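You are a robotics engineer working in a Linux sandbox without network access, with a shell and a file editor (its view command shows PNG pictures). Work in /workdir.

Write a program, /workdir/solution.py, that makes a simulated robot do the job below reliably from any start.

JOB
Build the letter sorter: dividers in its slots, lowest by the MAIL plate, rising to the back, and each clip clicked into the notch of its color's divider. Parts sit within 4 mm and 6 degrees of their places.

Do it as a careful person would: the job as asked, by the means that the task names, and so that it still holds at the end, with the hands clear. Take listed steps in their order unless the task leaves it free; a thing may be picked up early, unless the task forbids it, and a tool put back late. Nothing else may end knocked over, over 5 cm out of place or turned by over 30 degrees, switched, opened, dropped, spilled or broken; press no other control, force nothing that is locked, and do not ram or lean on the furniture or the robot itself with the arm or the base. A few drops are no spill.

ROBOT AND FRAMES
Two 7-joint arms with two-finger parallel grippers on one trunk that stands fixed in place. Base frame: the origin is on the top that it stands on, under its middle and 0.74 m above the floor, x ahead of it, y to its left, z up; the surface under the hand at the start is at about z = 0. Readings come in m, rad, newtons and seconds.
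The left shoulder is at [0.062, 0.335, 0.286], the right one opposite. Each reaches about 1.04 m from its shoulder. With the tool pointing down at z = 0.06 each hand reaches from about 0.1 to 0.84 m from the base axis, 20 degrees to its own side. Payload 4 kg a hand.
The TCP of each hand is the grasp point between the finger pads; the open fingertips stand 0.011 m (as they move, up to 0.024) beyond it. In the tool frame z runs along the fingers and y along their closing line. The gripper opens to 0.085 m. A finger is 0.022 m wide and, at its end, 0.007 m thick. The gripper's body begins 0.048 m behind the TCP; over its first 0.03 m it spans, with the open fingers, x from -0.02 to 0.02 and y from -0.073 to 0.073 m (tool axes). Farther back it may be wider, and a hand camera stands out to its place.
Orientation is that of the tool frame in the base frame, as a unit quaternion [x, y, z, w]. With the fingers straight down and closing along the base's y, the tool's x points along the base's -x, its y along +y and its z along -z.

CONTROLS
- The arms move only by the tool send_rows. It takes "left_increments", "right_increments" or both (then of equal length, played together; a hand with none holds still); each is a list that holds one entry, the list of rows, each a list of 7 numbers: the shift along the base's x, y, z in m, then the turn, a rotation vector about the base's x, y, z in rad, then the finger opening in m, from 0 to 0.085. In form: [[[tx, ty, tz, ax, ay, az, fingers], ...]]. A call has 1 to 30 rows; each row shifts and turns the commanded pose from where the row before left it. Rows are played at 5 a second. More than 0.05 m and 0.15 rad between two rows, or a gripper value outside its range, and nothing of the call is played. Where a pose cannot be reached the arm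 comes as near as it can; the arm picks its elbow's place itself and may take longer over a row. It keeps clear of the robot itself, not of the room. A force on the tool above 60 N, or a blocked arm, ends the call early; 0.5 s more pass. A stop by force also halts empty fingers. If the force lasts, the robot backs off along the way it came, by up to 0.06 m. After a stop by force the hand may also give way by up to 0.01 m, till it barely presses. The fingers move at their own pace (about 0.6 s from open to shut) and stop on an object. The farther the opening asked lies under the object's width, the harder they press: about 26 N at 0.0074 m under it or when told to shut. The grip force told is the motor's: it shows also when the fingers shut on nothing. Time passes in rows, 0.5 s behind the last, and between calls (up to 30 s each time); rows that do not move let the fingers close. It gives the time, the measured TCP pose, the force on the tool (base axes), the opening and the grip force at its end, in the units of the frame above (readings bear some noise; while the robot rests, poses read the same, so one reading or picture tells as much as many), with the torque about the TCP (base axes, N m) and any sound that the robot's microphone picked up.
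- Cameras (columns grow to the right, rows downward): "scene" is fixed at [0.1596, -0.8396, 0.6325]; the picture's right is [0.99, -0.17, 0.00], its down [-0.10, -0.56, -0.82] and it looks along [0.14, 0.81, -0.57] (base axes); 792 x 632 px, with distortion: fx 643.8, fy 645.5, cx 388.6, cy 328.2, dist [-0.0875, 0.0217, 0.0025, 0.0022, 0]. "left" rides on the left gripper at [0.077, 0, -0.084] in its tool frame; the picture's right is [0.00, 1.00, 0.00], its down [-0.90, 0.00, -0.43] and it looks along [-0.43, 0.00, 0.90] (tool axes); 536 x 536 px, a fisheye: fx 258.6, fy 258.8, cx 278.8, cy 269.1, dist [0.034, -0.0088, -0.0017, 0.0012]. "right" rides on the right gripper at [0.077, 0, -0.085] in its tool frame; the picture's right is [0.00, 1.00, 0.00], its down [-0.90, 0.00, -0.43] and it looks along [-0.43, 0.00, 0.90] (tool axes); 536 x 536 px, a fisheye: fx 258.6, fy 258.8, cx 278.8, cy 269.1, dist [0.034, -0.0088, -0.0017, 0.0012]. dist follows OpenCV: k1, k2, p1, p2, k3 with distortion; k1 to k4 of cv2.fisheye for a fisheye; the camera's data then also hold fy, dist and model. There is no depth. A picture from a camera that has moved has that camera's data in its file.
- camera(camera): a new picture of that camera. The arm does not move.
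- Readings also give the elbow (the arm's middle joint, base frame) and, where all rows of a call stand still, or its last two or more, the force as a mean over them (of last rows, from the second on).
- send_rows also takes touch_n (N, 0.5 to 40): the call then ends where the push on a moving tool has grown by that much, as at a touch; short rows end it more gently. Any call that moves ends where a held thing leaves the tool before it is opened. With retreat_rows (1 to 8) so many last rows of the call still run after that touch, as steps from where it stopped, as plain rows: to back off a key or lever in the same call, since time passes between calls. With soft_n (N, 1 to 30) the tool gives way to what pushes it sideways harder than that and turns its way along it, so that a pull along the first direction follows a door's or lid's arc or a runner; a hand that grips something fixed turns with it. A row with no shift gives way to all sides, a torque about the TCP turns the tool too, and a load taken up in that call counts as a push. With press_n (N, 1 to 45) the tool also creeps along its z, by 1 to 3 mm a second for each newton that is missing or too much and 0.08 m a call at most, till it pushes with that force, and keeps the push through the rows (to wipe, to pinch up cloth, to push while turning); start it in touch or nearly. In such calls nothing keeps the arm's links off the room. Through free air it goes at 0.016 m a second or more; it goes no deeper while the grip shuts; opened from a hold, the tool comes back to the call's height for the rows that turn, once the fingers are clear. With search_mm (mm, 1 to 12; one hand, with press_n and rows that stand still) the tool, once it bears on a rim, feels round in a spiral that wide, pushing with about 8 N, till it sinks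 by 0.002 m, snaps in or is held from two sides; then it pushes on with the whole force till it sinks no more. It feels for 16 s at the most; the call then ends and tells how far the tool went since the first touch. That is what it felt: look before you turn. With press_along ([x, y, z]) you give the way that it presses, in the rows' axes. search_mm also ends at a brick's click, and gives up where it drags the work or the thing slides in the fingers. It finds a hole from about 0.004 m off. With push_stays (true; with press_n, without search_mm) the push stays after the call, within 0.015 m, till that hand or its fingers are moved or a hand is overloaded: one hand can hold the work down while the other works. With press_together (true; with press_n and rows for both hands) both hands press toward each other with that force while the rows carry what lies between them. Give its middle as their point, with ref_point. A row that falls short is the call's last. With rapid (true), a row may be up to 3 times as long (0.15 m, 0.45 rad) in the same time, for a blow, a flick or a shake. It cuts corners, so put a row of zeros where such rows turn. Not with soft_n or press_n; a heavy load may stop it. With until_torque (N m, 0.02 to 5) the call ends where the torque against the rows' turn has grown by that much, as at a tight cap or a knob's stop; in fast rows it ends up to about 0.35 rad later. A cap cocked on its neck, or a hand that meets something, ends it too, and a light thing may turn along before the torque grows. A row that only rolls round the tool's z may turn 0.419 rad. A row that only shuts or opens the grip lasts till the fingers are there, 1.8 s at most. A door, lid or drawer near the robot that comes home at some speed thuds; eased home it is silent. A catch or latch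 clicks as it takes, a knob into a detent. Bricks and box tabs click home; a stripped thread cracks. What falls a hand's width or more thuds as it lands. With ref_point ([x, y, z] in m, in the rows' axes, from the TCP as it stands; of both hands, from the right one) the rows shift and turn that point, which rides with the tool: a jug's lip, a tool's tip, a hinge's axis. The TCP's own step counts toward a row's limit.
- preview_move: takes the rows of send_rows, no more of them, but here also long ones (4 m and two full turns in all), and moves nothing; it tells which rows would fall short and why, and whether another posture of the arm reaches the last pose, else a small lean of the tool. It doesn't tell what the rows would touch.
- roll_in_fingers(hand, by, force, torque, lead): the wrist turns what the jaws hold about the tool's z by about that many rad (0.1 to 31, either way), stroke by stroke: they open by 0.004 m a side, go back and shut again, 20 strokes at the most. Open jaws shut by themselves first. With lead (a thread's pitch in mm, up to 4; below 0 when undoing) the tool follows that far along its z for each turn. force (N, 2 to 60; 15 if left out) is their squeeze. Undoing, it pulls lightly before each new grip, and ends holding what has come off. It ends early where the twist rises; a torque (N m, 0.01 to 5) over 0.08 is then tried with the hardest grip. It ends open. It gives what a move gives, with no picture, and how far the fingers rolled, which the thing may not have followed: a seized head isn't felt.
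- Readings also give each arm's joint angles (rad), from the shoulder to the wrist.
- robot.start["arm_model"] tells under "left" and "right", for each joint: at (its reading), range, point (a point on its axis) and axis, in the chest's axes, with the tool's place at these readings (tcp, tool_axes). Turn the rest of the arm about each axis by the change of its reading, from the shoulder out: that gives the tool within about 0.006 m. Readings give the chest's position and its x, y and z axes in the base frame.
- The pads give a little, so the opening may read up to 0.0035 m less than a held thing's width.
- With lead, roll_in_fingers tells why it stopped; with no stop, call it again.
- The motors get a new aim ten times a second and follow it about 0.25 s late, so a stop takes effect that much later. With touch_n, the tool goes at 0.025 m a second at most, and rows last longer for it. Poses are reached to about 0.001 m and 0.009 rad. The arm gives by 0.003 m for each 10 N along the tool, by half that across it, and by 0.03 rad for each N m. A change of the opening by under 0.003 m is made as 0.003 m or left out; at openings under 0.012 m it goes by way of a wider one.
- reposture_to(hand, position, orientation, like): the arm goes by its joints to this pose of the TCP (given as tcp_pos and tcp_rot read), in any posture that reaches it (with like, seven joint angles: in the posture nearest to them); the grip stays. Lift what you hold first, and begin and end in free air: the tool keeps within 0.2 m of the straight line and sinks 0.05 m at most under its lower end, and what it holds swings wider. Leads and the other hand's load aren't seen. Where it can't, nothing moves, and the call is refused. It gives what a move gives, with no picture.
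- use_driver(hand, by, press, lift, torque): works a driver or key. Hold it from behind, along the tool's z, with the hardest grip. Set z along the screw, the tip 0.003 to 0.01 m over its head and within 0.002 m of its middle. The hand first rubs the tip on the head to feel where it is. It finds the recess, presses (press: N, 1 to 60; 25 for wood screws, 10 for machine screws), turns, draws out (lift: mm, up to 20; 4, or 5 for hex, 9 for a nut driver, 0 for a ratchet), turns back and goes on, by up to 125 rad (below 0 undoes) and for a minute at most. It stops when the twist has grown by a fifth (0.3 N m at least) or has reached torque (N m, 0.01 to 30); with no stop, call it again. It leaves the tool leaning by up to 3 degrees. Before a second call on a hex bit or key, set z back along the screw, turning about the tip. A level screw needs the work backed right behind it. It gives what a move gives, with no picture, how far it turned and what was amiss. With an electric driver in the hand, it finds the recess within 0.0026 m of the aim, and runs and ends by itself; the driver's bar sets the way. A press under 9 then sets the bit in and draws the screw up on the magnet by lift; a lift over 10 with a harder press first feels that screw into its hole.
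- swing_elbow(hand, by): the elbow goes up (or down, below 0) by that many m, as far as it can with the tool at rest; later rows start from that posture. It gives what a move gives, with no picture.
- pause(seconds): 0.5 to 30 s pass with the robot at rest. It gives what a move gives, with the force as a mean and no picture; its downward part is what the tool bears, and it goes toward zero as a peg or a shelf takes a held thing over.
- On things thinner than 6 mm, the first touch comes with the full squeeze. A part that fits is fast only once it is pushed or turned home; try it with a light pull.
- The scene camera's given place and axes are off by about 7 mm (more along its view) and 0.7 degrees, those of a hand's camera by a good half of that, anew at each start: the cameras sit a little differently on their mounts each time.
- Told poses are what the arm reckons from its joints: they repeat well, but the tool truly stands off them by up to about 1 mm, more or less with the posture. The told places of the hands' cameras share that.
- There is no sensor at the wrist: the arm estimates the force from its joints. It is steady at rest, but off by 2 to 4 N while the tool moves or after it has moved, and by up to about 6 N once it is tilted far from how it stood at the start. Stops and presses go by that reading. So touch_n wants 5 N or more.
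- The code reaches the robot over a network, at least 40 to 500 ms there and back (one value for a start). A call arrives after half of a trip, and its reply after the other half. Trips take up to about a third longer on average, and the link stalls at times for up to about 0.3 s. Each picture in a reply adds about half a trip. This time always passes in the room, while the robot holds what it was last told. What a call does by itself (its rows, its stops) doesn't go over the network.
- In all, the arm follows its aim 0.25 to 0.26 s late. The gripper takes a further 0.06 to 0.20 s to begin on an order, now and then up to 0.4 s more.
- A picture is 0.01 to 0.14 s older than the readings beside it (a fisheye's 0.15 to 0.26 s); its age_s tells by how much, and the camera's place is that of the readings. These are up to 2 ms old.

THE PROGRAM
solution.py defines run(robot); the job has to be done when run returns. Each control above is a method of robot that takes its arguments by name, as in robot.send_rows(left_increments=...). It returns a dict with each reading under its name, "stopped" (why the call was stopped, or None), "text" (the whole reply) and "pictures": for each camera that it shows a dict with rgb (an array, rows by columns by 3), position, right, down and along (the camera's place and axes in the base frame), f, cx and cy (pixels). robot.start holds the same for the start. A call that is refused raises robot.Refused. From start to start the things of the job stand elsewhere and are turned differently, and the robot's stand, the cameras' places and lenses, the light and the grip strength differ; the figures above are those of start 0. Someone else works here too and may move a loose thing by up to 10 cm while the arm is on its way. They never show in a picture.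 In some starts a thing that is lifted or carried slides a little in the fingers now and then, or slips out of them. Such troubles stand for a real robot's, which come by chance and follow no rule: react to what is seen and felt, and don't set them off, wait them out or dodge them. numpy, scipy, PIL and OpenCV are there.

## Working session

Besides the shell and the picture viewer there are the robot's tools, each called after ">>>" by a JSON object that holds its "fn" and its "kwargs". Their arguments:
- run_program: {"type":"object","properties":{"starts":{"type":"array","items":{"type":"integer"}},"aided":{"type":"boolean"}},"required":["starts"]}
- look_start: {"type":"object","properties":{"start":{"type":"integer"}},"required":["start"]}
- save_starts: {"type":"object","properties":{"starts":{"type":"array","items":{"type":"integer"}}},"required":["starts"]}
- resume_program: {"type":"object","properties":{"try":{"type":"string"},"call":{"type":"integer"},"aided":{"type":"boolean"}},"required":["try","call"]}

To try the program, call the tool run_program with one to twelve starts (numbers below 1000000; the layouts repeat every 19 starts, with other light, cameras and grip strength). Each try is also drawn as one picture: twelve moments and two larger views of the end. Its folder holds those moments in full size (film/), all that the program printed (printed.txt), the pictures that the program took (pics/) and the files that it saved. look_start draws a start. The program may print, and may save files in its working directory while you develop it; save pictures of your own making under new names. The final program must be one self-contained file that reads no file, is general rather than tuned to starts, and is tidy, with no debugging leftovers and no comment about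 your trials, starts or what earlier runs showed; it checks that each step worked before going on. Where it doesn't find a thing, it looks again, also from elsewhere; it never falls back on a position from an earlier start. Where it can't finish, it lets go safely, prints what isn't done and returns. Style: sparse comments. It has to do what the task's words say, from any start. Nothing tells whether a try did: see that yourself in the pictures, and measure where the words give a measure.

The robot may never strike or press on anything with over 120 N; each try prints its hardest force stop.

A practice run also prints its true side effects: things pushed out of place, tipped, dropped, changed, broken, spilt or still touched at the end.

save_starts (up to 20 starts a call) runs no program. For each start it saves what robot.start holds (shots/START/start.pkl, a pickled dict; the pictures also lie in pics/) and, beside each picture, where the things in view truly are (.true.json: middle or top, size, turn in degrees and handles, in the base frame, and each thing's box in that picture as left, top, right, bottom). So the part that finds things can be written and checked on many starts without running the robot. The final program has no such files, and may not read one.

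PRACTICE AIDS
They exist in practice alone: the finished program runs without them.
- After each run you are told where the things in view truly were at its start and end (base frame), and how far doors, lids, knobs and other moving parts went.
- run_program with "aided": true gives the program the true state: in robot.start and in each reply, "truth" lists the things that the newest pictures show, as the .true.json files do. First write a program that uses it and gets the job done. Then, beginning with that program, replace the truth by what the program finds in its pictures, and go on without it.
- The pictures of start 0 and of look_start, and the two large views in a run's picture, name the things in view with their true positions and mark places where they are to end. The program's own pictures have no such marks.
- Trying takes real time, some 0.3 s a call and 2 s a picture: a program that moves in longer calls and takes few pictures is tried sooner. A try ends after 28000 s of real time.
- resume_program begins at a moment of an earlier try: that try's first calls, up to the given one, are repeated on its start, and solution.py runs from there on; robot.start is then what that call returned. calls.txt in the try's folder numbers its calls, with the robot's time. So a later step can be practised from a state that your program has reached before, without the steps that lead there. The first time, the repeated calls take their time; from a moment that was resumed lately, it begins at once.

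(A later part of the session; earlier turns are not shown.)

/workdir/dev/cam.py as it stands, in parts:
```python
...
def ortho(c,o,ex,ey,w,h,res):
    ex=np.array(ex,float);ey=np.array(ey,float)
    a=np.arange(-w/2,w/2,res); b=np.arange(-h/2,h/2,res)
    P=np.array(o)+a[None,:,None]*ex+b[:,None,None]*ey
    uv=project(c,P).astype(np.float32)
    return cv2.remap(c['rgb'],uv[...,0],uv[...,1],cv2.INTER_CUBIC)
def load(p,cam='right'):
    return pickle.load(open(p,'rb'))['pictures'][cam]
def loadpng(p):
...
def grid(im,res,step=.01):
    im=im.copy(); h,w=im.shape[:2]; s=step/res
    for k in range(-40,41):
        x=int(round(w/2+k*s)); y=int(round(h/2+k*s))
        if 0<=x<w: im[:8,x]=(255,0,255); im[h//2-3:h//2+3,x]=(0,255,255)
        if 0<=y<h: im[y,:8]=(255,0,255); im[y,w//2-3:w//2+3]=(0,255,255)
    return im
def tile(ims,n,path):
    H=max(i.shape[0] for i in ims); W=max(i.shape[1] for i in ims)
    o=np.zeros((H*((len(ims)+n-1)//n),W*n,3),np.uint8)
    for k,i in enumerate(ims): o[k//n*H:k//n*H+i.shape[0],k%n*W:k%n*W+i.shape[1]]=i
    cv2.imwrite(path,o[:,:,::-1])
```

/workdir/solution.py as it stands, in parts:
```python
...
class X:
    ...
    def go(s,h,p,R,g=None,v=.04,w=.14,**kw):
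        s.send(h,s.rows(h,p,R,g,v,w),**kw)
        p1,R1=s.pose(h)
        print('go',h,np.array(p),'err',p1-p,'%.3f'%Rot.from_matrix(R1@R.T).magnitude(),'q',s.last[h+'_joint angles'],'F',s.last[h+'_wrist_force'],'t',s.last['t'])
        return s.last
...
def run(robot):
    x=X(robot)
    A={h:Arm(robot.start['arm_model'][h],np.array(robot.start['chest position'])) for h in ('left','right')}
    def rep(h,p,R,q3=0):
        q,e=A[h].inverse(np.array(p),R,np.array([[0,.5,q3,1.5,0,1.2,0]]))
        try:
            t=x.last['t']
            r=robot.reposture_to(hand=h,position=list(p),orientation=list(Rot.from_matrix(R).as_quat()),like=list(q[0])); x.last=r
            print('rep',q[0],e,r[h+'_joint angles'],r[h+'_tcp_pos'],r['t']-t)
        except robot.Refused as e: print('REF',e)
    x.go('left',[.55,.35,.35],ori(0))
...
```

```bash
cd /workdir; cut -c1-200 runs/005_start9/printed.txt; cd dev; python3 -c "
from cam import *
d='../runs/005_start9/'
tile([load(d+f'd{i}.pkl','left')['rgb'] for i in range(5)],3,'../tmp/a.png')
"
```

```text
go left [0.55 0.35 0.35] err [-0.0007  0.0005  0.0013] 0.004 q [-0.269, 0.459, -0.387, 1.155, 0.166, 1.557, 3.06] F [0.8, -1.2, -0.1] t 2.2
go right [ 0.324 -0.105  0.25 ] err [-0.0011 -0.0003  0.    ] 0.005 q [-0.091, 0.293, -0.998, 1.857, 0.272, 1.14, 0.649] F [-1.6, 0.3, -0.4] t 5.0
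[-1.1 -0.7  0. ] [ 0.      0.     -0.9789] 5.8
[-1.1 -0.7  0. ] [ 0.      0.     -0.9789] 6.6
[-1.1 -0.7  0. ] [ 0.      0.     -0.9789] 7.4
[-1.1 -0.7  0. ] [ 0.      0.     -0.9789] 8.2
[-1.1 -0.7  0. ] [ 0.      0.     -0.9789] 9.1
[-1.1 -0.7  0. ] [ 0.      0.     -0.9789] 9.9
[-1.1 -0.7  0. ] [ 0.      0.     -0.9789] 10.7
[-1.1 -0.7  0. ] [ 0.      0.     -0.9789] 11.5
steps
[-1.1 -0.7  0. ] [ 0.      0.     -0.9789] 12.3
[ 0.  -1.   0.3] [ 0.      0.     -0.9789] 13.1
[ 0.  -1.   0.3] [ 0.      0.     -0.9789] 13.9
[ 0.  -1.   0.3] [ 0.      0.     -0.9789] 14.7
[ 0.  -1.   0.3] [ 0.      0.     -0.9789] 15.5
[ 1.  -0.4  0.3] [ 0.      0.     -0.9789] 16.4
[ 0.6 -0.7  0.4] [ 0.      0.     -0.9789] 17.2
[ 0.6 -0.7  0.3] [ 0.      0.     -0.9789] 18.0
[ 0.6 -0.7  0.3] [ 0.      0.     -0.9789] 18.8
[ 1.9 -0.9  0.2] [ 0.      0.     -0.9789] 19.6
rot
[ 1.8 -0.9  0.2] [ 0.      0.     -0.9789] 20.4
[ 1.8 -0.9  0.2] [ 0.      0.     -0.9789] 21.2
[ 1.8 -0.9  0.2] [0.     0.     7.4962] 22.0
[ 1.8 -0.8  0.2] [0.     0.     7.4962] 22.8
[ 1.8 -0.8  0.2] [0.     0.     7.4962] 23.6
[ 1.8 -0.8  0.2] [0.     0.     7.4962] 24.5
updown
[ 1.9 -0.3 10.8] [0.     0.     4.6716] 25.3
[0.8 0.1 0.2] [0.     0.     8.9765] 26.1
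[ 0.9 -1.1 10.6] [2.8252 0.1233 4.6716] 26.9
[ 1.1 -0.3  0.1] [0.     0.     7.4962] 27.7
[ 1.  -0.9 10.5] [2.8252 0.1233 4.6716] 28.5
[ 1.2 -0.8  0.2] [0.     0.     7.4962] 29.3
updown slow
[ 1.1 -0.1  9.9] [0.     0.     7.4962] 31.9
[ 1.4 -0.8  0.1] [0.     0.     7.4962] 34.5
[ 1.6 -0.4 10.2] [0.     0.     7.4962] 37.2
[ 1.6 -0.5  0.3] [0.     0.     7.4962] 39.8
[ 1.6 -0.3 10.1] [0.     0.     7.4962] 42.4
[ 1.1 -0.6  0.3] [0.     0.     7.4962] 45.0
correct
[ 0.2 -0.2  0.2] [0.     0.     7.4962] 45.8
[ 0.3 -0.3  0.2] [ 0.      0.     -0.9789] 46.6
[-0.6  1.2 -1. ] [ 0.      0.     -0.9789] 47.4
[ 0.2 -0.4  0.3] [ 0.      0.     -0.9789] 48.2
[ 0.2 -0.4  0.2] [ 0.      0.     -0.9789] 49.0
[ 0.2 -0.4  0.2] [ 0.      0.     -0.9789] 49.9
go right [ 0.324 -0.105  0.11 ] err [-0.0007  0.0008 -0.0006] 0.001 q [0.136, 0.529, -0.777, 2.098, 0.56, 0.73, 0.38] F [-0.5, -0.4, -0.5] t 52.2
go right [ 0.324 -0.105  0.25 ] err [-0.0003  0.0002 -0.0002] 0.003 q [-0.099, 0.297, -1.007, 1.857, 0.274, 1.138, 0.651] F [-1.7, 1.0, -1.3] t 55.6
go right [0.3  0.09 0.2 ] err [-0.0004 -0.0004  0.    ] 0.005 q [0.564, 0.644, -0.817, 1.527, 0.496, 1.182, 0.103] F [-0.7, 0.5, -2.6] t 58.6
go left [0.5  0.2  0.25] err [ 0.0005  0.0008 -0.0002] 0.006 q [-0.012, 0.443, -0.44, 1.527, 0.195, 1.213, 2.679] F [-1.0, -0.6, 0.5] t 60.9
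rep [ 0.3285  0.775  -0.0875  1.2844 -0.106   1.4884 -0.3731] [0.] [0.332, 0.777, -0.082, 1.283, -0.106, 1.492, -0.37] [0.4595, 0.1202, 0.1597] 10.399999999999999
go right [0.3  0.09 0.14] err [ 0.0002  0.0005 -0.0006] 0.004 q [0.595, 0.721, -0.759, 1.606, 0.555, 1.044, 0.056] F [1.4, 1.0, -1.0] t 72.8
go left [0.44 0.17 0.1 ] err [0.0009 0.0001 0.0004] 0.004 q [0.258, 0.787, -0.072, 1.489, -0.087, 1.286, -0.281] F [-0.3, -1.7, 1.0] t 74.2
rep [ 0.1361  0.5102 -0.4043  1.7027  0.2339  0.9767  0.9448] [0.] [0.131, 0.51, -0.408, 1.703, 0.232, 0.976, 0.942] [0.4698, 0.1501, 0.17] 4.5
go left [0.45 0.15 0.15] err [-0.0002  0.0004  0.0002] 0.008 q [0.106, 0.977, -0.426, 1.119, 0.058, 1.733, 1.094] F [-0.5, -1.5, 0.8] t 80.4
go left [0.41 0.16 0.09] err [ 0.0003 -0.0002 -0.0003] 0.008 q [0.084, 0.993, -0.421, 1.339, 0.072, 1.517, 1.103] F [-1.3, -1.2, 0.7] t 81.6
go left [0.47 0.15 0.2 ] err [-0.0005  0.0001  0.0002] 0.010 q [0.093, 0.705, -0.438, 1.318, 0.113, 1.482, 1.063] F [-1.0, -1.0, -0.3] t 83.2
go left [0.55 0.3  0.25] err [0.0005 0.0001 0.    ] 0.005 q [-0.19, 0.513, -0.408, 1.408, 0.211, 1.262, 1.335] F [-1.7, -1.8, 0.4] t 85.0
go right [0.3 0.  0.3] err [0.0001 0.0005 0.0008] 0.003 q [0.286, 0.391, -0.939, 1.562, 0.321, 1.351, 0.314] F [-0.3, 1.7, -0.8] t 87.6
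```

View /workdir/tmp/a.png

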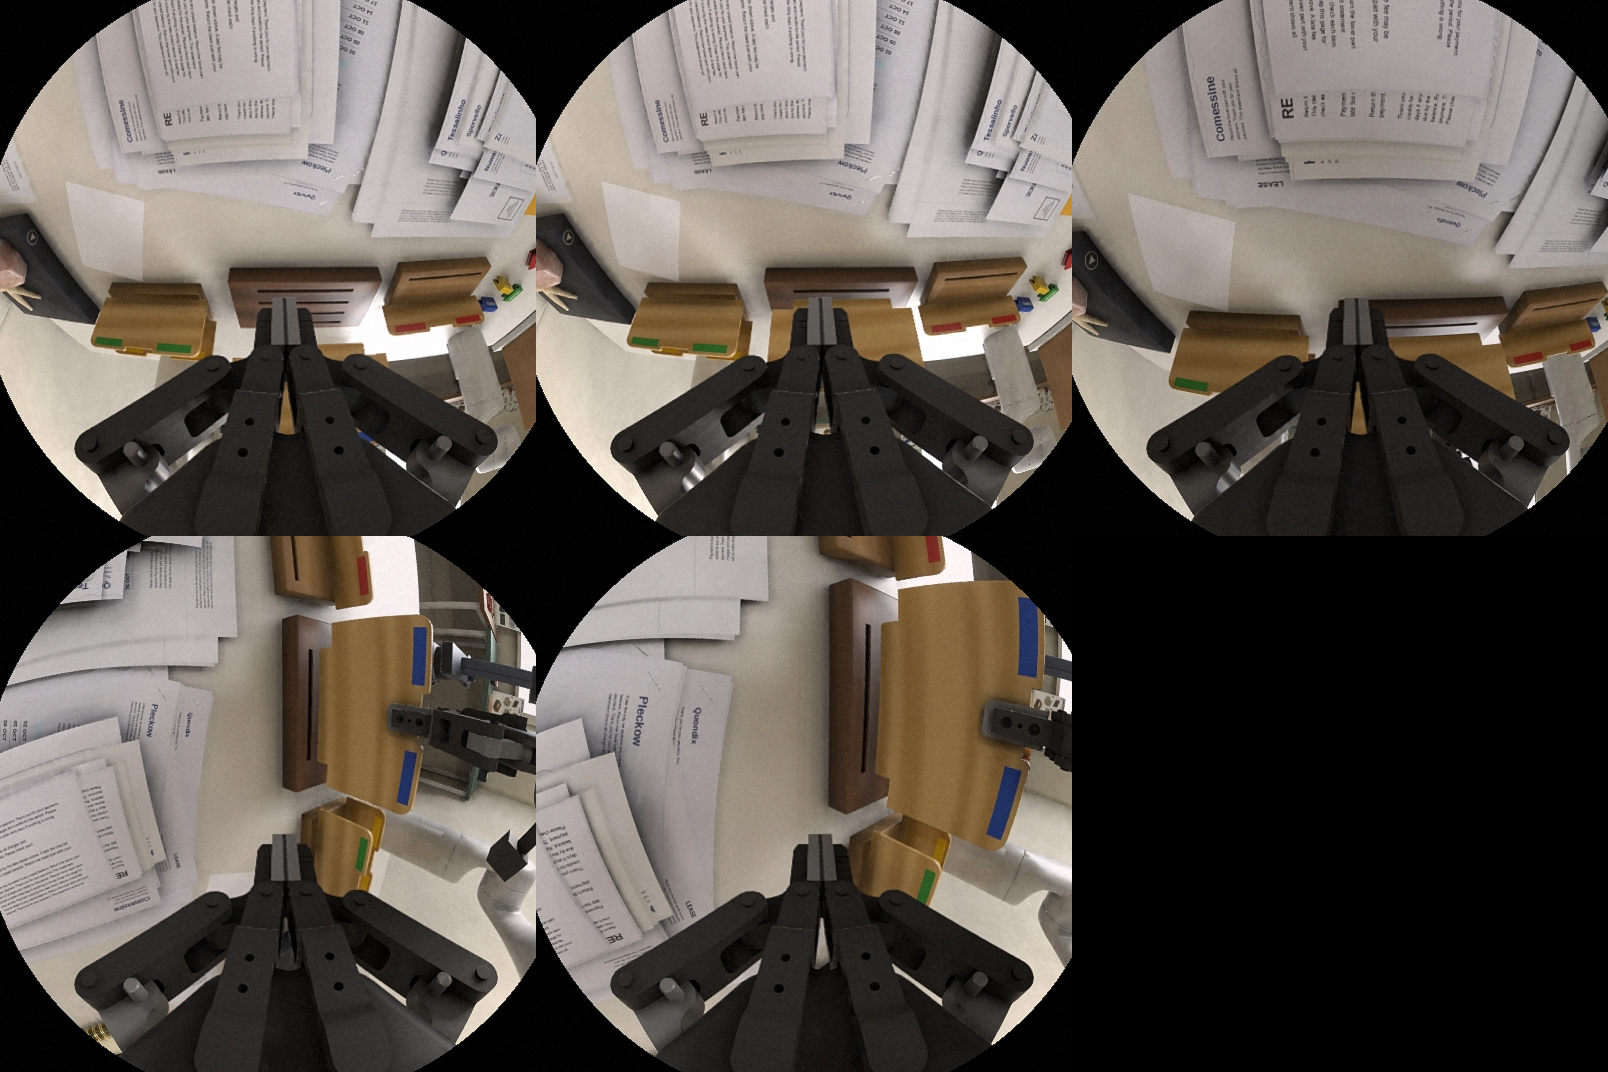

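```bash
cd /workdir/dev; python3 -c "
from cam import *
d='../runs/005_start9/'
c=load(d+'d4.pkl','left')
a=grid(ortho(c,(.302,.09,.09),(0,1,0),(0,0,-1),.2,.14,.00016),.00016)
c=load(d+'d3.pkl','left')
b=ortho(c,(.30,.09,.22),(0,1,0),(0,0,-1),.25,.16,.00025); b=grid((255*(b/255.)**.5).astype(np.uint8),.00025)
tile([a,b],1,'../tmp/a.png')
"
```

```text
(no output)
```

View /workdir/tmp/a.png

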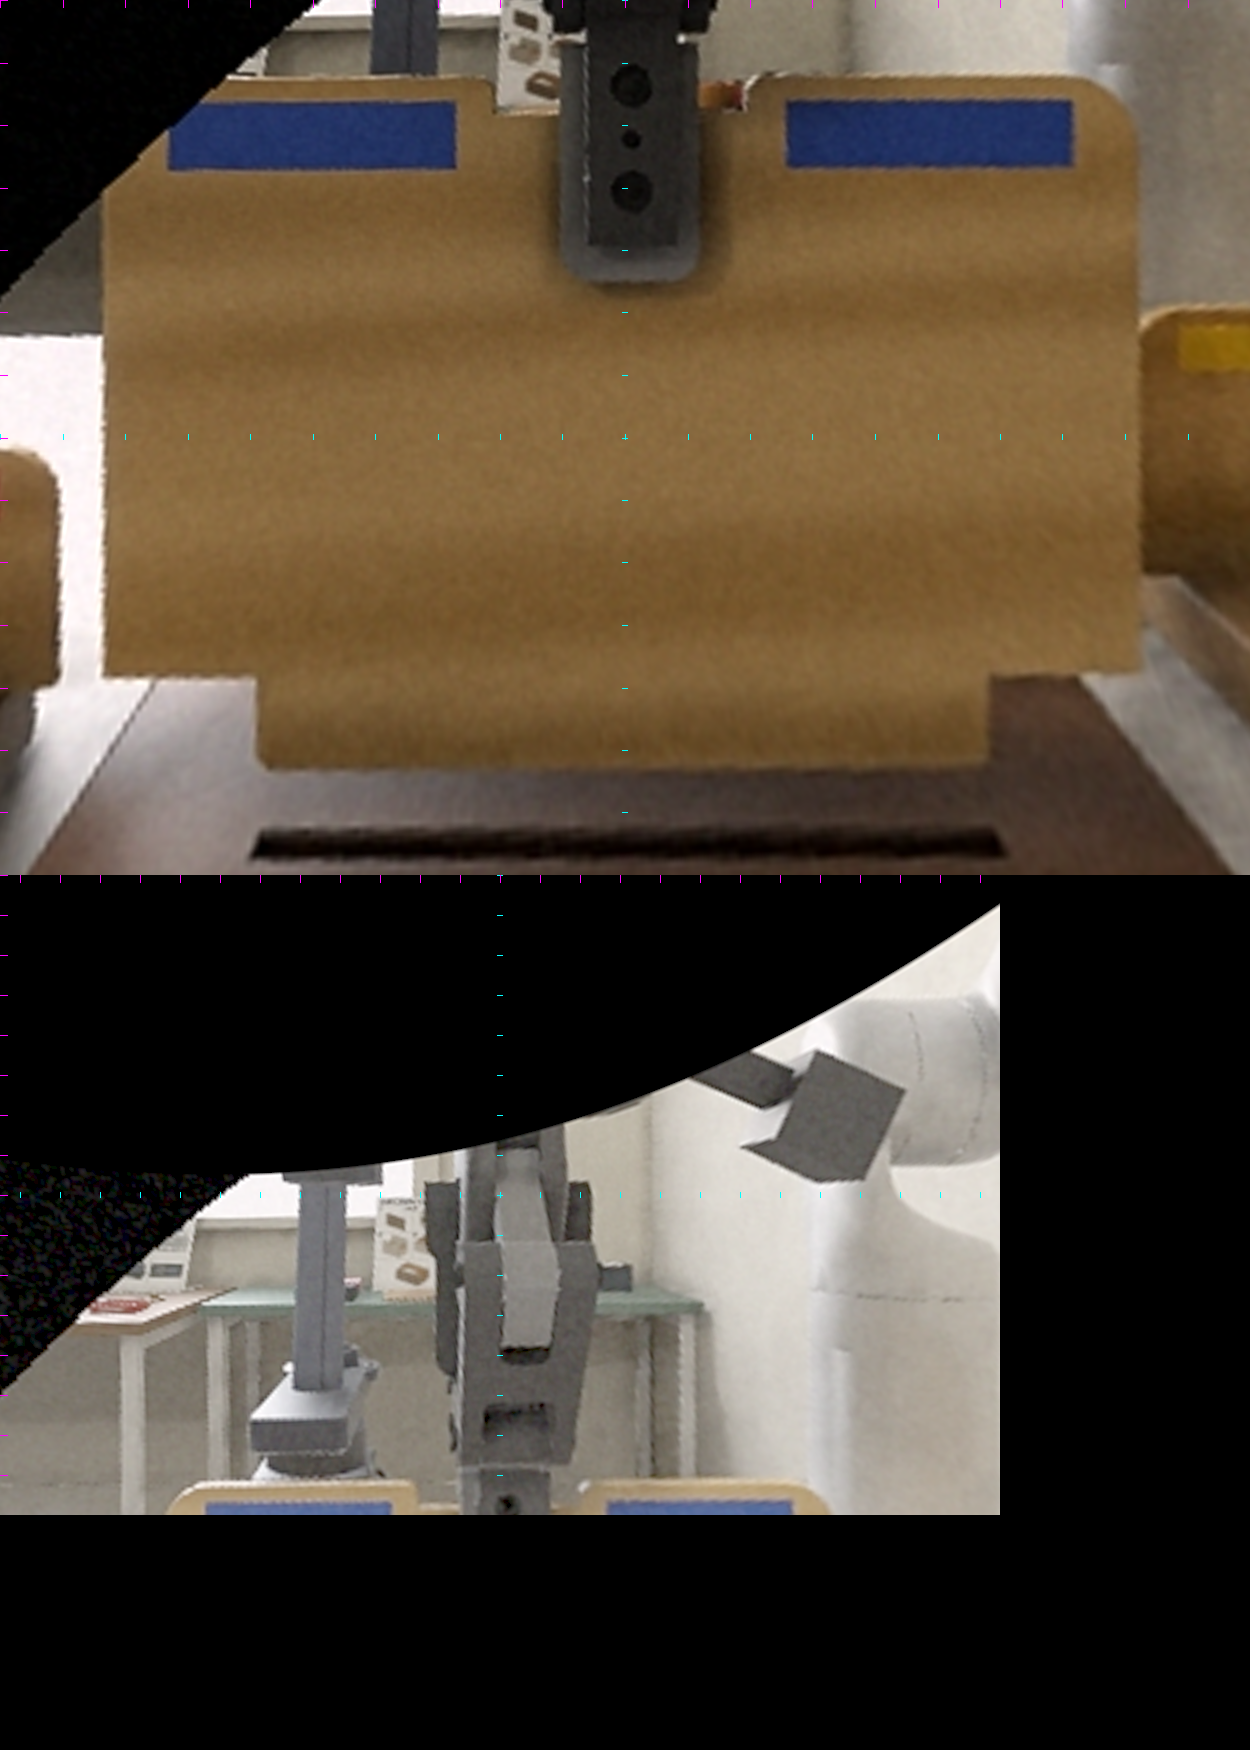

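```bash
mkdir -p /workdir/src; cd /workdir/src; cat > 1_core.py <<'EOF'
"""Builds the letter sorter: dividers into the base by height, then each clip onto its divider."""
import itertools

import cv2
import numpy as np
from scipy import ndimage
from scipy.spatial import cKDTree
from scipy.spatial.transform import Rotation

X, Y, Z = np.eye(3)
DOWN = np.diag([-1.0, 1.0, -1.0, 1.0])
COLORS = ("red", "yellow", "green", "blue")

BASE_SIZE = np.array([0.190, 0.122, 0.024])
SLOT_PLACES = (-0.042, -0.014, 0.014, 0.042)
SLOT_SIZE = (0.1215, 0.0055)
HOLDER_SIZE = np.array([0.150, 0.090, 0.020])
DIVIDER_HEIGHTS = (0.065, 0.081, 0.097, 0.113)
DIVIDER_LENGTH, DIVIDER_THICKNESS = 0.170, 0.004
TONGUE_LENGTH, TONGUE_HEIGHT = 0.120, 0.015
NOTCH_LENGTH, NOTCH_DEPTH = 0.041, 0.006
STRIPE_SPAN, STRIPE_DROP = (0.027, 0.074), (0.004, 0.015)
CLIP_SIZE = np.array([0.040, 0.014, 0.025])
CHANNEL_WIDTH, CHANNEL_DEPTH = 0.005, 0.012

OPEN = 0.085
HOVER = 0.09


class Trouble(Exception):
    """A step did not work out; the caller may look again and retry."""


# ---------------------------------------------------------------- geometry

def frame(rotation=np.eye(3), position=(0, 0, 0)):
    pose = np.eye(4)
    pose[:3, :3], pose[:3, 3] = rotation, position
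    return pose


def shift(*vector):
    return frame(position=np.ravel(vector))


def turn(axis, degrees):
    return frame(Rotation.from_rotvec(np.radians(degrees) * np.asarray(axis, float)).as_matrix())


def twist(six):
    return frame(Rotation.from_rotvec(six[3:]).as_matrix(), six[:3])


def carry(pose, points):
    return np.asarray(points) @ pose[:3, :3].T + pose[:3, 3]


def unit(vectors):
    return vectors / (np.linalg.norm(vectors, axis=-1, keepdims=True) + 1e-12)


def heading(pose):
    return np.degrees(np.arctan2(pose[1, 0], pose[0, 0]))


def rotation_between(a, b):
    return Rotation.from_matrix(b[:3, :3] @ a[:3, :3].T).as_rotvec()


def distance(a, b):
    return np.linalg.norm(a[:3, 3] - b[:3, 3])


inverse = np.linalg.inv


def box_gaps(boxes, points):
    """Signed distance from each point to the nearest box; a box is (pose, size)."""
    gaps = np.full(points.shape[:-1], np.inf)
    for pose, size in boxes:
        over = np.abs((points - pose[:3, 3]) @ pose[:3, :3]) - np.asarray(size) / 2
        gaps = np.minimum(gaps, np.linalg.norm(np.maximum(over, 0), axis=-1) + np.minimum(over.max(-1), 0))
    return gaps


def ball_gaps(centers, radii, others):
    """Smallest gap between each set of balls (sets x balls x 3) and fixed balls (rows of x, y, z, r)."""
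    squares = (centers ** 2).sum(-1)[..., None] - 2 * centers @ others[:, :3].T + (others[:, :3] ** 2).sum(-1)
    return (np.sqrt(np.maximum(squares, 0)) - others[:, 3] - radii[:, None]).min((-1, -2))


# ---------------------------------------------------------------- the robot's shape

def fingertip(opening):
    """How far the fingertips stand beyond the TCP."""
    return np.sqrt(0.0575 ** 2 - (opening / 2 - 0.0055) ** 2) - 0.033


def gripper_balls(opening):
    """Balls (x, y, z, r in the tool frame) that cover the gripper."""
    tip, half = fingertip(opening), opening / 2
    swing = 0.68 - 0.8 * opening / OPEN
    inner, outer = np.array([half + 0.0077, tip - 0.0445]), np.array([half + 0.0257, tip - 0.051])
    crank = np.array([0.0306 + 0.0317 * np.cos(swing), 0.0317 * np.sin(swing) - 0.0835])
    finger = [(x, half + 0.0035, tip - 0.0035 - 0.0065 * k, 0.0036) for x in (-0.008, 0, 0.008) for k in range(6)]
    finger += [(0, half + 0.007, tip - back, 0.007) for back in (0.014, 0.024, 0.034)]
    for a, b, width, count in ((inner, outer, 0.008, 3), (outer, crank, 0.007, 5), (inner, (0.013, -0.078), 0.012, 5)):
        finger += [(x, *point, 0.0075) for point in np.linspace(a, b, count) for x in (-width, width)]
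    finger += [(0, 0.018, -0.078, 0.021), (-0.044, 0.009, -0.106, 0.021), (-0.044, 0.009, -0.124, 0.021),
               (0.057, 0.03, -0.152, 0.02)]
    middle = [(0, 0, -0.108, 0.04), (0, 0, -0.14, 0.042), (0.057, 0, -0.152, 0.02), (0.084, 0, -0.098, 0.02)]
    return np.vstack([finger, np.array(finger) * (1, -1, 1, 1), middle])


TRUNK = np.array([(0, 0, z, 0.035) for z in np.arange(0.1, 1.2, 0.04)]
                 + [(x, 0, 0.05, 0.055) for x in (-0.04, 0, 0.03)])
SIDE_ROOM = 0.62


class Arm:
    """Kinematics of one arm."""

    LINKS = ((0, 1, 4, 0.052), (1, 3, 10, 0.058), (3, 5, 8, 0.05), (5, 6, 5, 0.044))

    def __init__(self, model, chest):
        self.at = np.array(model["at"])
        self.low, self.high = np.array(model["range"]).T
        self.points = np.array(model["point"]) + chest
        self.axes = unit(np.array(model["axis"]))
        self.tool = frame(Rotation.from_matrix(np.array(model["tool_axes"]).T).as_matrix(),
                          np.array(model["tcp"]) + chest)
        self.pedestal = np.array([(*self.points[0, :2], z, 0.05) for z in np.arange(0.02, 0.3, 0.03)])
        self.radii = np.concatenate([[radius] * count for _, _, count, radius in self.LINKS])

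    def forward(self, q):
        """Joint points, joint axes and tool poses for rows of joint angles."""
        q = np.atleast_2d(q)
        moved = np.tile(np.eye(4), (len(q), 1, 1))
        points, axes = [], []
        for point, axis, angle in zip(self.points, self.axes, (q - self.at).T):
            points.append(moved[:, :3, :3] @ point + moved[:, :3, 3])
            axes.append(moved[:, :3, :3] @ axis)
            moved[:, :3, :3] = moved[:, :3, :3] @ Rotation.from_rotvec(angle[:, None] * axis).as_matrix()
            moved[:, :3, 3] = points[-1] - moved[:, :3, :3] @ point
        return np.stack(points, 1), np.stack(axes, 1), moved @ self.tool

    def solve(self, poses, q, steps=22):
        """Joint angles near q that reach the poses, and which of them do."""
        q = np.array(q, float)
        for _ in range(steps):
            points, axes, tools = self.forward(q)
            turns = Rotation.from_matrix(poses[:, :3, :3] @ tools[:, :3, :3].transpose(0, 2, 1)).as_rotvec()
            error = np.hstack([poses[:, :3, 3] - tools[:, :3, 3], 0.3 * turns])
            jacobian = np.concatenate([np.cross(axes, tools[:, None, :3, 3] - points), 0.3 * axes], 2)
            normal = jacobian.transpose(0, 2, 1) @ jacobian + 1e-4 * np.eye(6)
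            step = (jacobian @ np.linalg.solve(normal, error[..., None]))[..., 0]
            q += step / np.maximum(1, 2 * np.abs(step).max(1, keepdims=True))
            q[:, ::2] = (q[:, ::2] + np.pi) % (2 * np.pi) - np.pi
            q[:, 1::2] = np.clip(q[:, 1::2], self.low[1::2], self.high[1::2])
        return q, np.linalg.norm(error, axis=1) < 5e-4

    def seeds(self, poses):
        """Elbow-up guesses with the elbow swung by several amounts: poses x swings x 7."""
        wrist = poses[:, :3, 3] - 0.31 * poses[:, :3, 2] - self.points[1]
        bearing = np.arctan2(wrist[:, 1], wrist[:, 0]) * np.sign(self.axes[0, 2])
        return np.array([[(angle + 0.6 * swing, 0.5, swing, 1.6, -0.5 * swing, 1.1, 0)
                          for swing in (-1.2, -0.6, 0, 0.6, 1.2)] for angle in bearing])

    def link_centers(self, points):
        return np.concatenate([np.linspace(points[:, a], points[:, b], count, axis=1)
                               for a, b, count, _ in self.LINKS], 1)

    def strain(self, q):
        """A cost for postures near a joint's end, near a singularity or with the elbow far out."""
        slack = np.minimum(q - self.low, self.high - q)
        cost = (np.clip(1 - slack / 0.3, 0, None) ** 2).sum(1) + 0.15 * np.abs(q[:, 2])
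        cost += np.clip(1 - np.abs(q[:, 5]) / 0.4, 0, None) + np.clip(1 - q[:, 3] / 0.6, 0, None)
        return np.where((slack.min(1) > 0.05) & (q[:, 3] > 0.25), cost, np.inf)
EOF
cat > 4_hand.py <<'EOF'


# ---------------------------------------------------------------- moving a hand

class Hand:
    def __init__(self, name, cell):
        start = cell.robot.start
        self.name, self.cell, self.robot = name, cell, cell.robot
        self.arm = Arm(start["arm_model"][name], np.array(start["chest position"]))
        self.opening = OPEN
        self.held, self.hold = None, None
        self.correction = np.eye(4)
        self.mount = inverse(self.pose) @ camera_pose(start["pictures"][name])

    def reading(self, key):
        return self.cell.reply[f"{self.name}_{key}"]

    @property
    def other(self):
        return next(hand for hand in self.cell.hands if hand is not self)

    @property
    def q(self):
        return np.array(self.reading("joint angles"))

    @property
    def width(self):
        return self.reading("gripper_width")

    @property
    def pose(self):
        # The joint angles give the orientation more finely than the rounded quaternion does.
        return frame(self.arm.forward(self.q)[2][0, :3, :3], self.reading("tcp_pos"))

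    def tool_balls(self, opening=None, load=None):
        balls = gripper_balls(self.width if opening is None else opening)
        if load is None and self.held:
            load = self.held.balls(self.hold)
        return balls if load is None else np.vstack([balls, load])

    def balls(self):
        tool = self.tool_balls()
        links = self.arm.link_centers(self.arm.forward(self.q)[0])[0]
        return np.vstack([np.c_[carry(self.pose, tool[:, :3]), tool[:, 3]], np.c_[links, self.arm.radii],
                          self.arm.pedestal])

    def room(self, q, tool, boxes, other=None):
        """The least spare room in each posture, beyond the margins kept from the robot itself."""
        points, _, poses = self.arm.forward(q)
        links, radii = self.arm.link_centers(points), self.arm.radii
        fixed = np.vstack([TRUNK, self.other.balls() if other is None else other])
        own = np.vstack([fixed, self.arm.pedestal])
        tips = tool[:, :3] @ poses[:, :3, :3].transpose(0, 2, 1) + poses[:, None, :3, 3]
        gaps = [tool_room(poses, tool, boxes), ball_gaps(tips, tool[:, 3], own) - 0.012,
                ball_gaps(links[:, 4:-9], radii[4:-9], fixed) - 0.022,
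                ball_gaps(links[:, -9:], radii[-9:], own) - 0.024,
                (box_gaps(boxes, links[:, 4:]) - radii[4:]).min(1) - 0.03,
                (SIDE_ROOM - links[..., 1] - radii).min(1)]
        upper_arm = np.linalg.norm(tips[:, :, None] - links[:, None, 4:12], axis=-1) - tool[:, 3, None]
        return np.min(gaps + [upper_arm.min((1, 2)) - 0.075], 0)

    def postures(self, poses, tool, boxes, rise=0.0, other=None, near=None):
        """For each pose the best posture at `rise` above it from which it can be reached, and its cost."""
        seeds = self.arm.seeds(poses)
        count = seeds.shape[1]
        targets = np.repeat(poses, count, 0)
        q, good = self.arm.solve(targets, seeds.reshape(-1, 7))
        cost = np.where(good, 0.0, np.inf)
        for height in np.unique([0, rise / 2, rise]):
            alive = np.flatnonzero(np.isfinite(cost))
            if not len(alive):
                break
            moved, good = self.arm.solve(shift(0, 0, height) @ targets[alive], q[alive], 6)
            good &= np.abs(moved - q[alive]).max(1) < 0.7
            good &= self.room(moved, tool, boxes, other) > 0
            cost[alive] = np.maximum(cost[alive], np.where(good, self.arm.strain(moved), np.inf))
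            q[alive] = moved
        if near is not None:
            cost += 0.12 * np.abs(q - near).max(1)
        best = cost.reshape(-1, count).argmin(1) + count * np.arange(len(poses))
        return q[best], cost[best]

    def passable(self, a, b, tool, boxes):
        q = np.linspace(a, b, 4 + int(np.abs(b - a).max() / 0.06))
        path = self.arm.forward(q)[2][:, :3, 3]
        if np.linalg.norm(path - np.linspace(path[0], path[-1], len(q)), axis=1).max() > 0.17:
            return False
        if path[:, 2].min() < min(path[0, 2], path[-1, 2]) - 0.04:
            return False
        room = self.room(q, tool, boxes)
        away = np.minimum(*(np.linalg.norm(path - end, axis=1) for end in (path[0], path[-1])))
        if (room < min(0, room[0], room[-1]) - 0.002).any():
            return False
        gaps = tool_room(self.arm.forward(q)[2], tool, boxes)
        return bool((gaps >= np.minimum(0.025, min(gaps[0], gaps[-1]) - 0.002 + 0.2 * away)).all())

    def routes(self, goal):
        """Chains of postures to the goal whose straight joint moves touch nothing, shortest first."""
        tool, boxes, start = self.tool_balls(), self.cell.boxes(but=self.held), self.q
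        if self.passable(start, goal, tool, boxes):
            yield [goal]
        seeds, poses = [], []
        for share in (0, 0.5, 1):
            q = start + share * (goal - start)
            pose = self.arm.forward(q)[2][0]
            x, y, z = pose[:3, 3]
            for place in ((x, y, z + 0.06), (x, y, max(z, 0.3)), (x + 0.08, 0.85 * y, max(z, 0.25)),
                          (0.4, 0.7 * y, 0.3), (0.4, 0.5 * (y + self.arm.points[0, 1]), 0.38)):
                seeds.append(q)
                poses.append(frame(pose[:3, :3], place))
        vias, good = self.arm.solve(np.array(poses), seeds)
        vias = vias[good & np.isfinite(self.arm.strain(vias)) & (self.room(vias, tool, boxes) > 0)]
        nodes, known = [start, goal, *vias], {}
        inner = range(2, len(nodes))
        chains = [(0, *middle, 1) for size in (1, 2) for middle in itertools.permutations(inner, size)]
        chains.sort(key=lambda chain: sum(np.abs(nodes[a] - nodes[b]).max() + 0.3 for a, b in zip(chain, chain[1:])))
        for chain in chains:
            for leg in zip(chain, chain[1:]):
                if leg not in known:
                    known[leg] = self.passable(nodes[leg[0]], nodes[leg[1]], tool, boxes)
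                if not known[leg]:
                    break
            else:
                yield [nodes[k] for k in chain[1:]]

    def travel(self, goal):
        """Go to a posture through free air; False where there is no way."""
        for _ in range(3):
            for route in itertools.islice(self.routes(goal), 5):
                done = len(list(itertools.takewhile(self.reposture, route)))
                if done == len(route):
                    return True
                if done:
                    break
            else:
                return False
        return False

    def reposture(self, q):
        pose = self.arm.forward(q)[2][0]
        try:
            self.cell.note(self.robot.reposture_to(
                hand=self.name, position=pose[:3, 3].tolist(), like=q.tolist(),
                orientation=Rotation.from_matrix(pose[:3, :3]).as_quat().tolist()))
        except self.robot.Refused:
            return False
        if self.cell.reply["stopped"]:
            raise Trouble(f"the {self.name} arm was stopped: {self.cell.reply['stopped']}")
        return True

    def rows(self, move, spin=(0, 0, 0), step=0.02):
        count = int(np.ceil(max(np.linalg.norm(move) / step, np.linalg.norm(spin) / 0.1, 1)))
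        return [[*(np.r_[move, spin] / count).tolist(), float(self.opening)]] * count

    def rows_to(self, pose, step=0.02):
        now = self.pose
        return self.rows(pose[:3, 3] - now[:3, 3], rotation_between(now, pose), step)

    def send(self, rows, **options):
        """Play rows; returns why they were stopped, if they were."""
        for first in range(0, len(rows), 30):
            self.cell.note(self.robot.send_rows(**{f"{self.name}_increments": [rows[first:first + 30]]}, **options))
            if self.cell.reply["stopped"]:
                return self.cell.reply["stopped"]
        return None

    def can_reach(self, pose):
        preview = self.robot.preview_move(**{f"{self.name}_increments": [self.rows_to(pose)[:30]]})
        return "fall short" not in preview["text"]

    def move_to(self, pose, step=0.02, **options):
        return self.send(self.rows_to(pose, step), **options)

    def lift(self, height, step=0.02, **options):
        return self.send(self.rows(height * Z, step=step), **options)

    def set_opening(self, opening):
        self.opening = opening
        self.send(self.rows((0, 0, 0)) * 2)

    def picture(self):
        view = View(self.robot.camera(camera=self.name)["pictures"][self.name], self)
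        return view

    def look(self, eye, points, spins=range(0, 360, 30)):
        """Bring the camera to `eye` so that it shows the points, and take a picture; None if it can't."""
        eye, points = np.asarray(eye, float), np.atleast_2d(points)
        sight = unit(points.mean(0) - eye)
        lean = np.degrees(np.arccos(-sight[2]))
        tool, poses, costs = self.tool_balls(), [], []
        for spin, share in itertools.product(spins, (0, 0.35, 0.7)):
            pose = turn(unit(np.cross(-Z, sight)), share * lean) @ turn(Z, spin) @ DOWN
            pose[:3, 3] = eye - pose[:3, :3] @ self.mount[:3, 3]
            local = carry(inverse(pose), points)
            rays = unit(carry(inverse(self.mount), local))
            hidden = (rays[:, 2] < 0.56) | behind_balls(self.mount[:3, 3], local, tool)
            if hidden.mean() < 0.3:
                poses.append(pose)
                costs.append(4 * hidden.mean() + share * lean / 100)
        if not poses:
            return None
        q, cost = self.postures(np.array(poses), tool + (0, 0, 0, 0.012), self.cell.boxes(but=self.held), near=self.q)
        cost += costs
        for k in np.argsort(cost)[:3]:
            if np.isfinite(cost[k]) and self.travel(q[k]):
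                return self.picture()
        return None


def tool_room(poses, tool, boxes):
    """The least gap between the tool's balls and the table or the boxes, for each tool pose."""
    centers = tool[:, :3] @ poses[:, :3, :3].transpose(0, 2, 1) + poses[:, None, :3, 3]
    return (np.minimum(box_gaps(boxes, centers), centers[..., 2]) - tool[:, 3]).min(1)
EOF
cat > 2_view.py <<'EOF'


# ---------------------------------------------------------------- pictures

def camera_pose(picture):
    axes = np.column_stack([picture["right"], picture["down"], picture["along"]])
    return frame(Rotation.from_matrix(axes).as_matrix(), picture["position"])


def behind_balls(eye, points, balls):
    rays = points - eye
    length = np.linalg.norm(rays, axis=1)
    centers = balls[:, :3] - eye
    along = unit(rays) @ centers.T
    aside = (centers ** 2).sum(1) - along ** 2
    return ((aside < (balls[:, 3] + 0.001) ** 2) & (along > 0.02) & (along < length[:, None])).any(1)


class View:
    def __init__(self, picture, hand):
        self.raw = picture
EOF
cat > ../dev/t_survey.py <<'EOF'

import pickle, time
class Cell:
    def __init__(s,robot):
        s.robot=robot; s.reply=robot.start; s.hands=[Hand('right',s),Hand('left',s)]; s.obs=[(shift(0.6,0,0.08),(0.95,2,0.16))]
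    def note(s,r): s.reply=r
    def boxes(s,but=None): return s.obs
def run(robot):
    c=Cell(robot); R,L=c.hands; out=[]
    def look(h,eye,pts,tag,**k):
        t=time.process_time(); t0=c.reply['t']
        v=h.look(eye,pts,**k)
        print(tag,h.name,np.round(eye,2),v is not None,np.round(h.q,2),'cpu %.1f t %.1f'%(time.process_time()-t,c.reply['t']-t0))
        if v: out.append(dict(tag=tag,hand=h.name,pic=v.raw,reply={k:v for k,v in c.reply.items() if k not in('pictures',)}))
    def patch(y): return [(x,y+d,0.03) for x in (0.17,0.28,0.4) for d in (-0.15,0,0.15)]
    for x,y in [(0.42,0.13),(0.27,0.38),(0.42,0.42)]: look(L,(x,y,0.34),patch(y),'survey')
    for x,y in [(0.42,-0.15),(0.42,-0.42),(0.24,-0.4),(0.17,-0.13),(0.18,0.13)]: look(R,(x,y,0.34),patch(y),'survey')
    tr=robot.camera(camera='right')['truth']
    b=[t for t in tr if t['name']=='letter sorter base'][0]
    B=shift(b['centre'][0],b['centre'][1],0.024)@turn(Z,b['yaw'])
    c.obs=[(shift(t['centre'])@turn(Z,t['yaw']),t['size']) for t in tr if 'divider' in t['name'] or 'base' in t['name']]+[(shift(.42,-.36,.07),(.2,.4,.15))]
    pts=carry(B,[(x,y,0) for x in(-.06,0,.06) for y in (-.042,0,.042)])
    park={'right':((0.4,-0.3,0.34),patch(-.3)),'left':((0.42,0.42,0.34),patch(.42))}
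    for h in (R,L):
        for off,sp in [((0,-.11,.16),0),((-.06,0,.17),-90),((0.02,.12,.15),180),((.06,0,.17),90)]:
            look(h,carry(B,off),pts,'calib',spins=[sp-30,sp,sp+30])
        look(h,*park[h.name],'park')
    pickle.dump(dict(start={k:v for k,v in robot.start.items() if k!='pictures'},views=out,truth=tr,startpics=robot.start['pictures']),open('data.pkl','wb'))
EOF
cat 1_core.py 2_view.py 4_hand.py ../dev/t_survey.py > ../solution.py
```

```text
(no output)
```

>>> {"fn": "run_program", "kwargs": {"starts": [2], "aided": true}}

```text
start 2: the program ran to its end; ended at 72 s after 37 calls; force stops 0; side effects: none; picture: runs/006_start2/film.png
truly, at the start (base frame, m): red striped divider middle [0.181, -0.005, 0.038], turned -106.0 degrees; yellow striped divider middle [0.157, 0.392, 0.046], turned -86.0 degrees; green striped divider middle [0.217, 0.396, 0.054], turned -86.0 degrees; blue striped divider middle [0.239, -0.022, 0.062], turned -106.0 degrees; red label clip middle [0.277, -0.174, 0.007], turned 69.0 degrees; yellow label clip middle [0.163, -0.338, 0.007], turned 173.0 degrees; green label clip middle [0.281, -0.295, 0.007], turned 115.0 degrees; blue label clip middle [0.221, -0.141, 0.007], turned 10.0 degrees; button of the rear black pen middle [0.417, -0.234, 0.121], slid to -0.0 (shut 0.0, open 0.006); teal marker cap middle [0.397, -0.228, 0.117], turned -164.0 degrees; button of the blue pen middle [0.423, -0.274, 0.121], slid to -0.0 (shut 0.0, open 0.006); green highlighter cap middle [0.361, -0.245, 0.107], turned -163.0 degrees; button of the front black pen middle [0.352, -0.279, 0.127], slid to -0.0 (shut 0.0, open 0.006); button of the side black pen middle [0.397, -0.297, 0.12],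 slid to -0.0 (shut 0.0, open 0.006); folded receipt middle [0.548, 0.261, 0.022], turned 0.0 degrees; folded reminder middle [0.558, 0.26, 0.025], turned -1.0 degrees
truly, at the end (base frame, m): red striped divider middle [0.181, -0.005, 0.038], turned -106.0 degrees; yellow striped divider middle [0.157, 0.392, 0.046], turned -86.0 degrees; green striped divider middle [0.217, 0.396, 0.054], turned -86.0 degrees; blue striped divider middle [0.239, -0.022, 0.062], turned -106.0 degrees; red label clip middle [0.277, -0.174, 0.007], turned 69.0 degrees; yellow label clip middle [0.163, -0.338, 0.007], turned 173.0 degrees; green label clip middle [0.281, -0.295, 0.007], turned 115.0 degrees; blue label clip middle [0.221, -0.141, 0.007], turned 10.0 degrees; button of the front black pen middle [0.352, -0.279, 0.127], slid to -0.0 (shut 0.0, open 0.006); teal marker cap middle [0.397, -0.228, 0.117], turned -164.0 degrees; button of the rear black pen middle [0.417, -0.234, 0.121], slid to -0.0 (shut 0.0, open 0.006); green highlighter cap middle [0.361, -0.245, 0.107], turned -163.0 degrees; button of the blue pen middle [0.423, -0.274, 0.121], slid to -0.0 (shut 0.0, open 0.006); button of the side black pen middle [0.397, -0.297, 0.12], slid to -0.0 (shut 0.0, open 0.006); black pen middle [0.369, -0.254, 0.063], turned 170.0 degrees; black pen middle [0.377, -0.266, 0.06], turned 151.0 degrees
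truly, parts that move: button of the rear black pen slides from 0 (shut) to 6 (open) mm: -0 at the start, -0 to -0 on the way, -0 at the end; button of the blue pen slides from 0 (shut) to 6 (open) mm: -0 at the start, -0 to -0 on the way, -0 at the end; button of the front black pen slides from 0 (shut) to 6 (open) mm: -0 at the start, -0 to -0 on the way, -0 at the end; button of the side black pen slides from 0 (shut) to 6 (open) mm: -0 at the start, -0 to -0 on the way, -0 at the end; top pages of the notebook turns from 0 (shut) to 178 (open) degrees: -0 at the start, -0 to -0 on the way, -0 at the end
survey left [0.42 0.13 0.34] True [ 0.04  0.32 -0.34  1.68  0.05  1.3   1.17] cpu 0.1 t 4.8
survey left [0.27 0.38 0.34] True [-0.3  -0.09  0.23  2.13  0.02  1.11  2.08] cpu 0.1 t 3.8
survey left [0.42 0.42 0.34] True [-0.3   0.33  0.13  1.64  0.02  1.31  2.  ] cpu 0.1 t 2.5
survey right [ 0.42 -0.15  0.34] True [ 0.26  0.53 -0.04  1.4  -0.06  1.48  2.34] cpu 0.1 t 2.8
survey right [ 0.42 -0.42  0.34] True [-0.33  0.33  0.1   1.64  0.03  1.31  1.99] cpu 0.1 t 3.0
survey right [ 0.24 -0.4   0.34] True [-0.48 -0.13  0.19  2.15  0.03  1.11  2.22] cpu 0.1 t 2.5
survey right [ 0.17 -0.13  0.34] True [ 0.48 -0.2  -0.2   2.21 -0.04  1.13  1.44] cpu 0.1 t 3.6
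survey right [0.18 0.13 0.34] True [ 1.02  0.34 -0.24  1.64  0.09  1.18  0.83] cpu 0.1 t 3.1
calib right [0.1  0.19 0.18] True [ 1.33  0.74 -0.02  1.48  0.01  0.92  1.78] cpu 0.0 t 4.2
calib right [0.21 0.25 0.19] True [ 1.34  0.75  0.22  1.42 -0.18  0.99  1.01] cpu 0.0 t 3.3
calib right [0.33 0.17 0.17] True [ 1.06  0.72  0.02  1.53 -0.28  1.   -0.36] cpu 0.0 t 5.3
calib right [0.21 0.13 0.19] True [ 1.44  0.73  0.14  1.45 -0.11  0.96 -2.31] cpu 0.1 t 7.7
park right [ 0.4  -0.3   0.34] True [ 0.6   0.08  0.32  1.96 -0.03  1.1  -1.31] cpu 0.1 t 4.1
calib left [0.1  0.19 0.18] False [-0.3   0.33  0.13  1.64  0.02  1.31  2.  ] cpu 0.0 t 0.0
calib left [0.21 0.25 0.19] True [-0.29  1.07 -1.74  2.41  1.11  1.31  2.09] cpu 0.0 t 5.8
calib left [0.33 0.17 0.17] True [ 0.4   0.34 -0.08  2.3  -0.07  0.74  0.1 ] cpu 0.1 t 8.2
calib left [0.21 0.13 0.19] True [ 0.57  0.26 -0.24  2.33  0.33  0.76  1.02] cpu 0.0 t 3.9
park left [0.42 0.42 0.34] True [-0.15  0.09  0.3   1.95 -0.03  1.1   0.98] cpu 0.1 t 2.9
```

```bash
cd /workdir/dev; python3 -c "
from cam import *
D=pickle.load(open('../runs/006_start2/data.pkl','rb'))
tile([cv2.resize(v['pic']['rgb'],(380,380),interpolation=cv2.INTER_AREA) for v in D['views'] if v['tag']!='park'],4,'../tmp/a.png')
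exec(open('../src/1_core.py').read()); exec(open('../src/2_view.py').read())
np.set_printoptions(precision=2,suppress=True,linewidth=200)
A={h:Arm(D['start']['arm_model'][h],np.array(D['start']['chest position'])) for h in ('left','right')}
for h in A:
  M0=None
  for v in D['views']:
    if v['hand']!=h: continue
    T=A[h].forward(np.array(v['reply'][h+'_joint angles']))[2][0]
    dp=T[:3,3]-v['reply'][h+'_tcp_pos']; T[:3,3]=v['reply'][h+'_tcp_pos']
    M=inverse(T)@camera_pose(v['pic'])
    if M0 is None: M0=M
    print(h,dp*1e3,M[:3,3]*1e3,rotation_between(M0,M)*1e3)
"
```

```text
left [-0.29 -0.26  0.07] [ 76.79  -0.03 -85.38] [0. 0. 0.]
left [-0.4  -0.22 -0.44] [ 76.72  -0.51 -85.6 ] [ 1.44  0.06 -0.91]
left [-0.54  0.5  -0.24] [ 76.48   0.02 -85.89] [ 2.48  0.75 -0.29]
left [-0.    0.36  0.16] [ 76.46  -0.34 -85.46] [ 1.57  3.31 -0.9 ]
left [ 0.3   0.16 -0.28] [ 76.85  -0.24 -85.62] [ 1.76  2.   -1.74]
left [-0.08  0.03  0.29] [ 76.37   0.06 -85.51] [-0.44  0.84 -0.84]
left [ 0.09  0.34 -0.01] [ 77.38   0.09 -85.46] [ 1.71  1.6  -0.17]
right [0.27 0.86 0.32] [ 76.73   0.72 -85.43] [0. 0. 0.]
right [0.31 0.58 0.21] [ 77.86   0.45 -84.89] [ 0.51 -0.09  0.53]
right [ 0.45 -0.02  0.11] [ 76.92   0.93 -85.28] [0.8  2.29 2.26]
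right [ 0.24 -0.13 -0.16] [ 76.7    0.75 -85.21] [-0.17  2.85  1.78]
right [-0.31 -0.04  0.05] [ 76.63   0.88 -85.52] [-2.01  3.15  2.47]
right [-0.49 -0.42 -0.56] [ 76.4    0.13 -84.84] [-3.23 -0.35  0.35]
right [ 0.84 -0.26 -0.17] [ 76.63   0.68 -85.37] [-0.8   2.38 -1.67]
right [-0.05  0.05  0.19] [ 77.64  -0.29 -85.57] [ 0.91  1.17 -1.3 ]
right [0.96 0.6  0.27] [ 76.69  -1.08 -85.29] [-1.63 -1.42  0.2 ]
right [-0.01  0.21 -0.39] [ 76.67  -1.07 -84.98] [ 0.61 -0.5   0.41]
```

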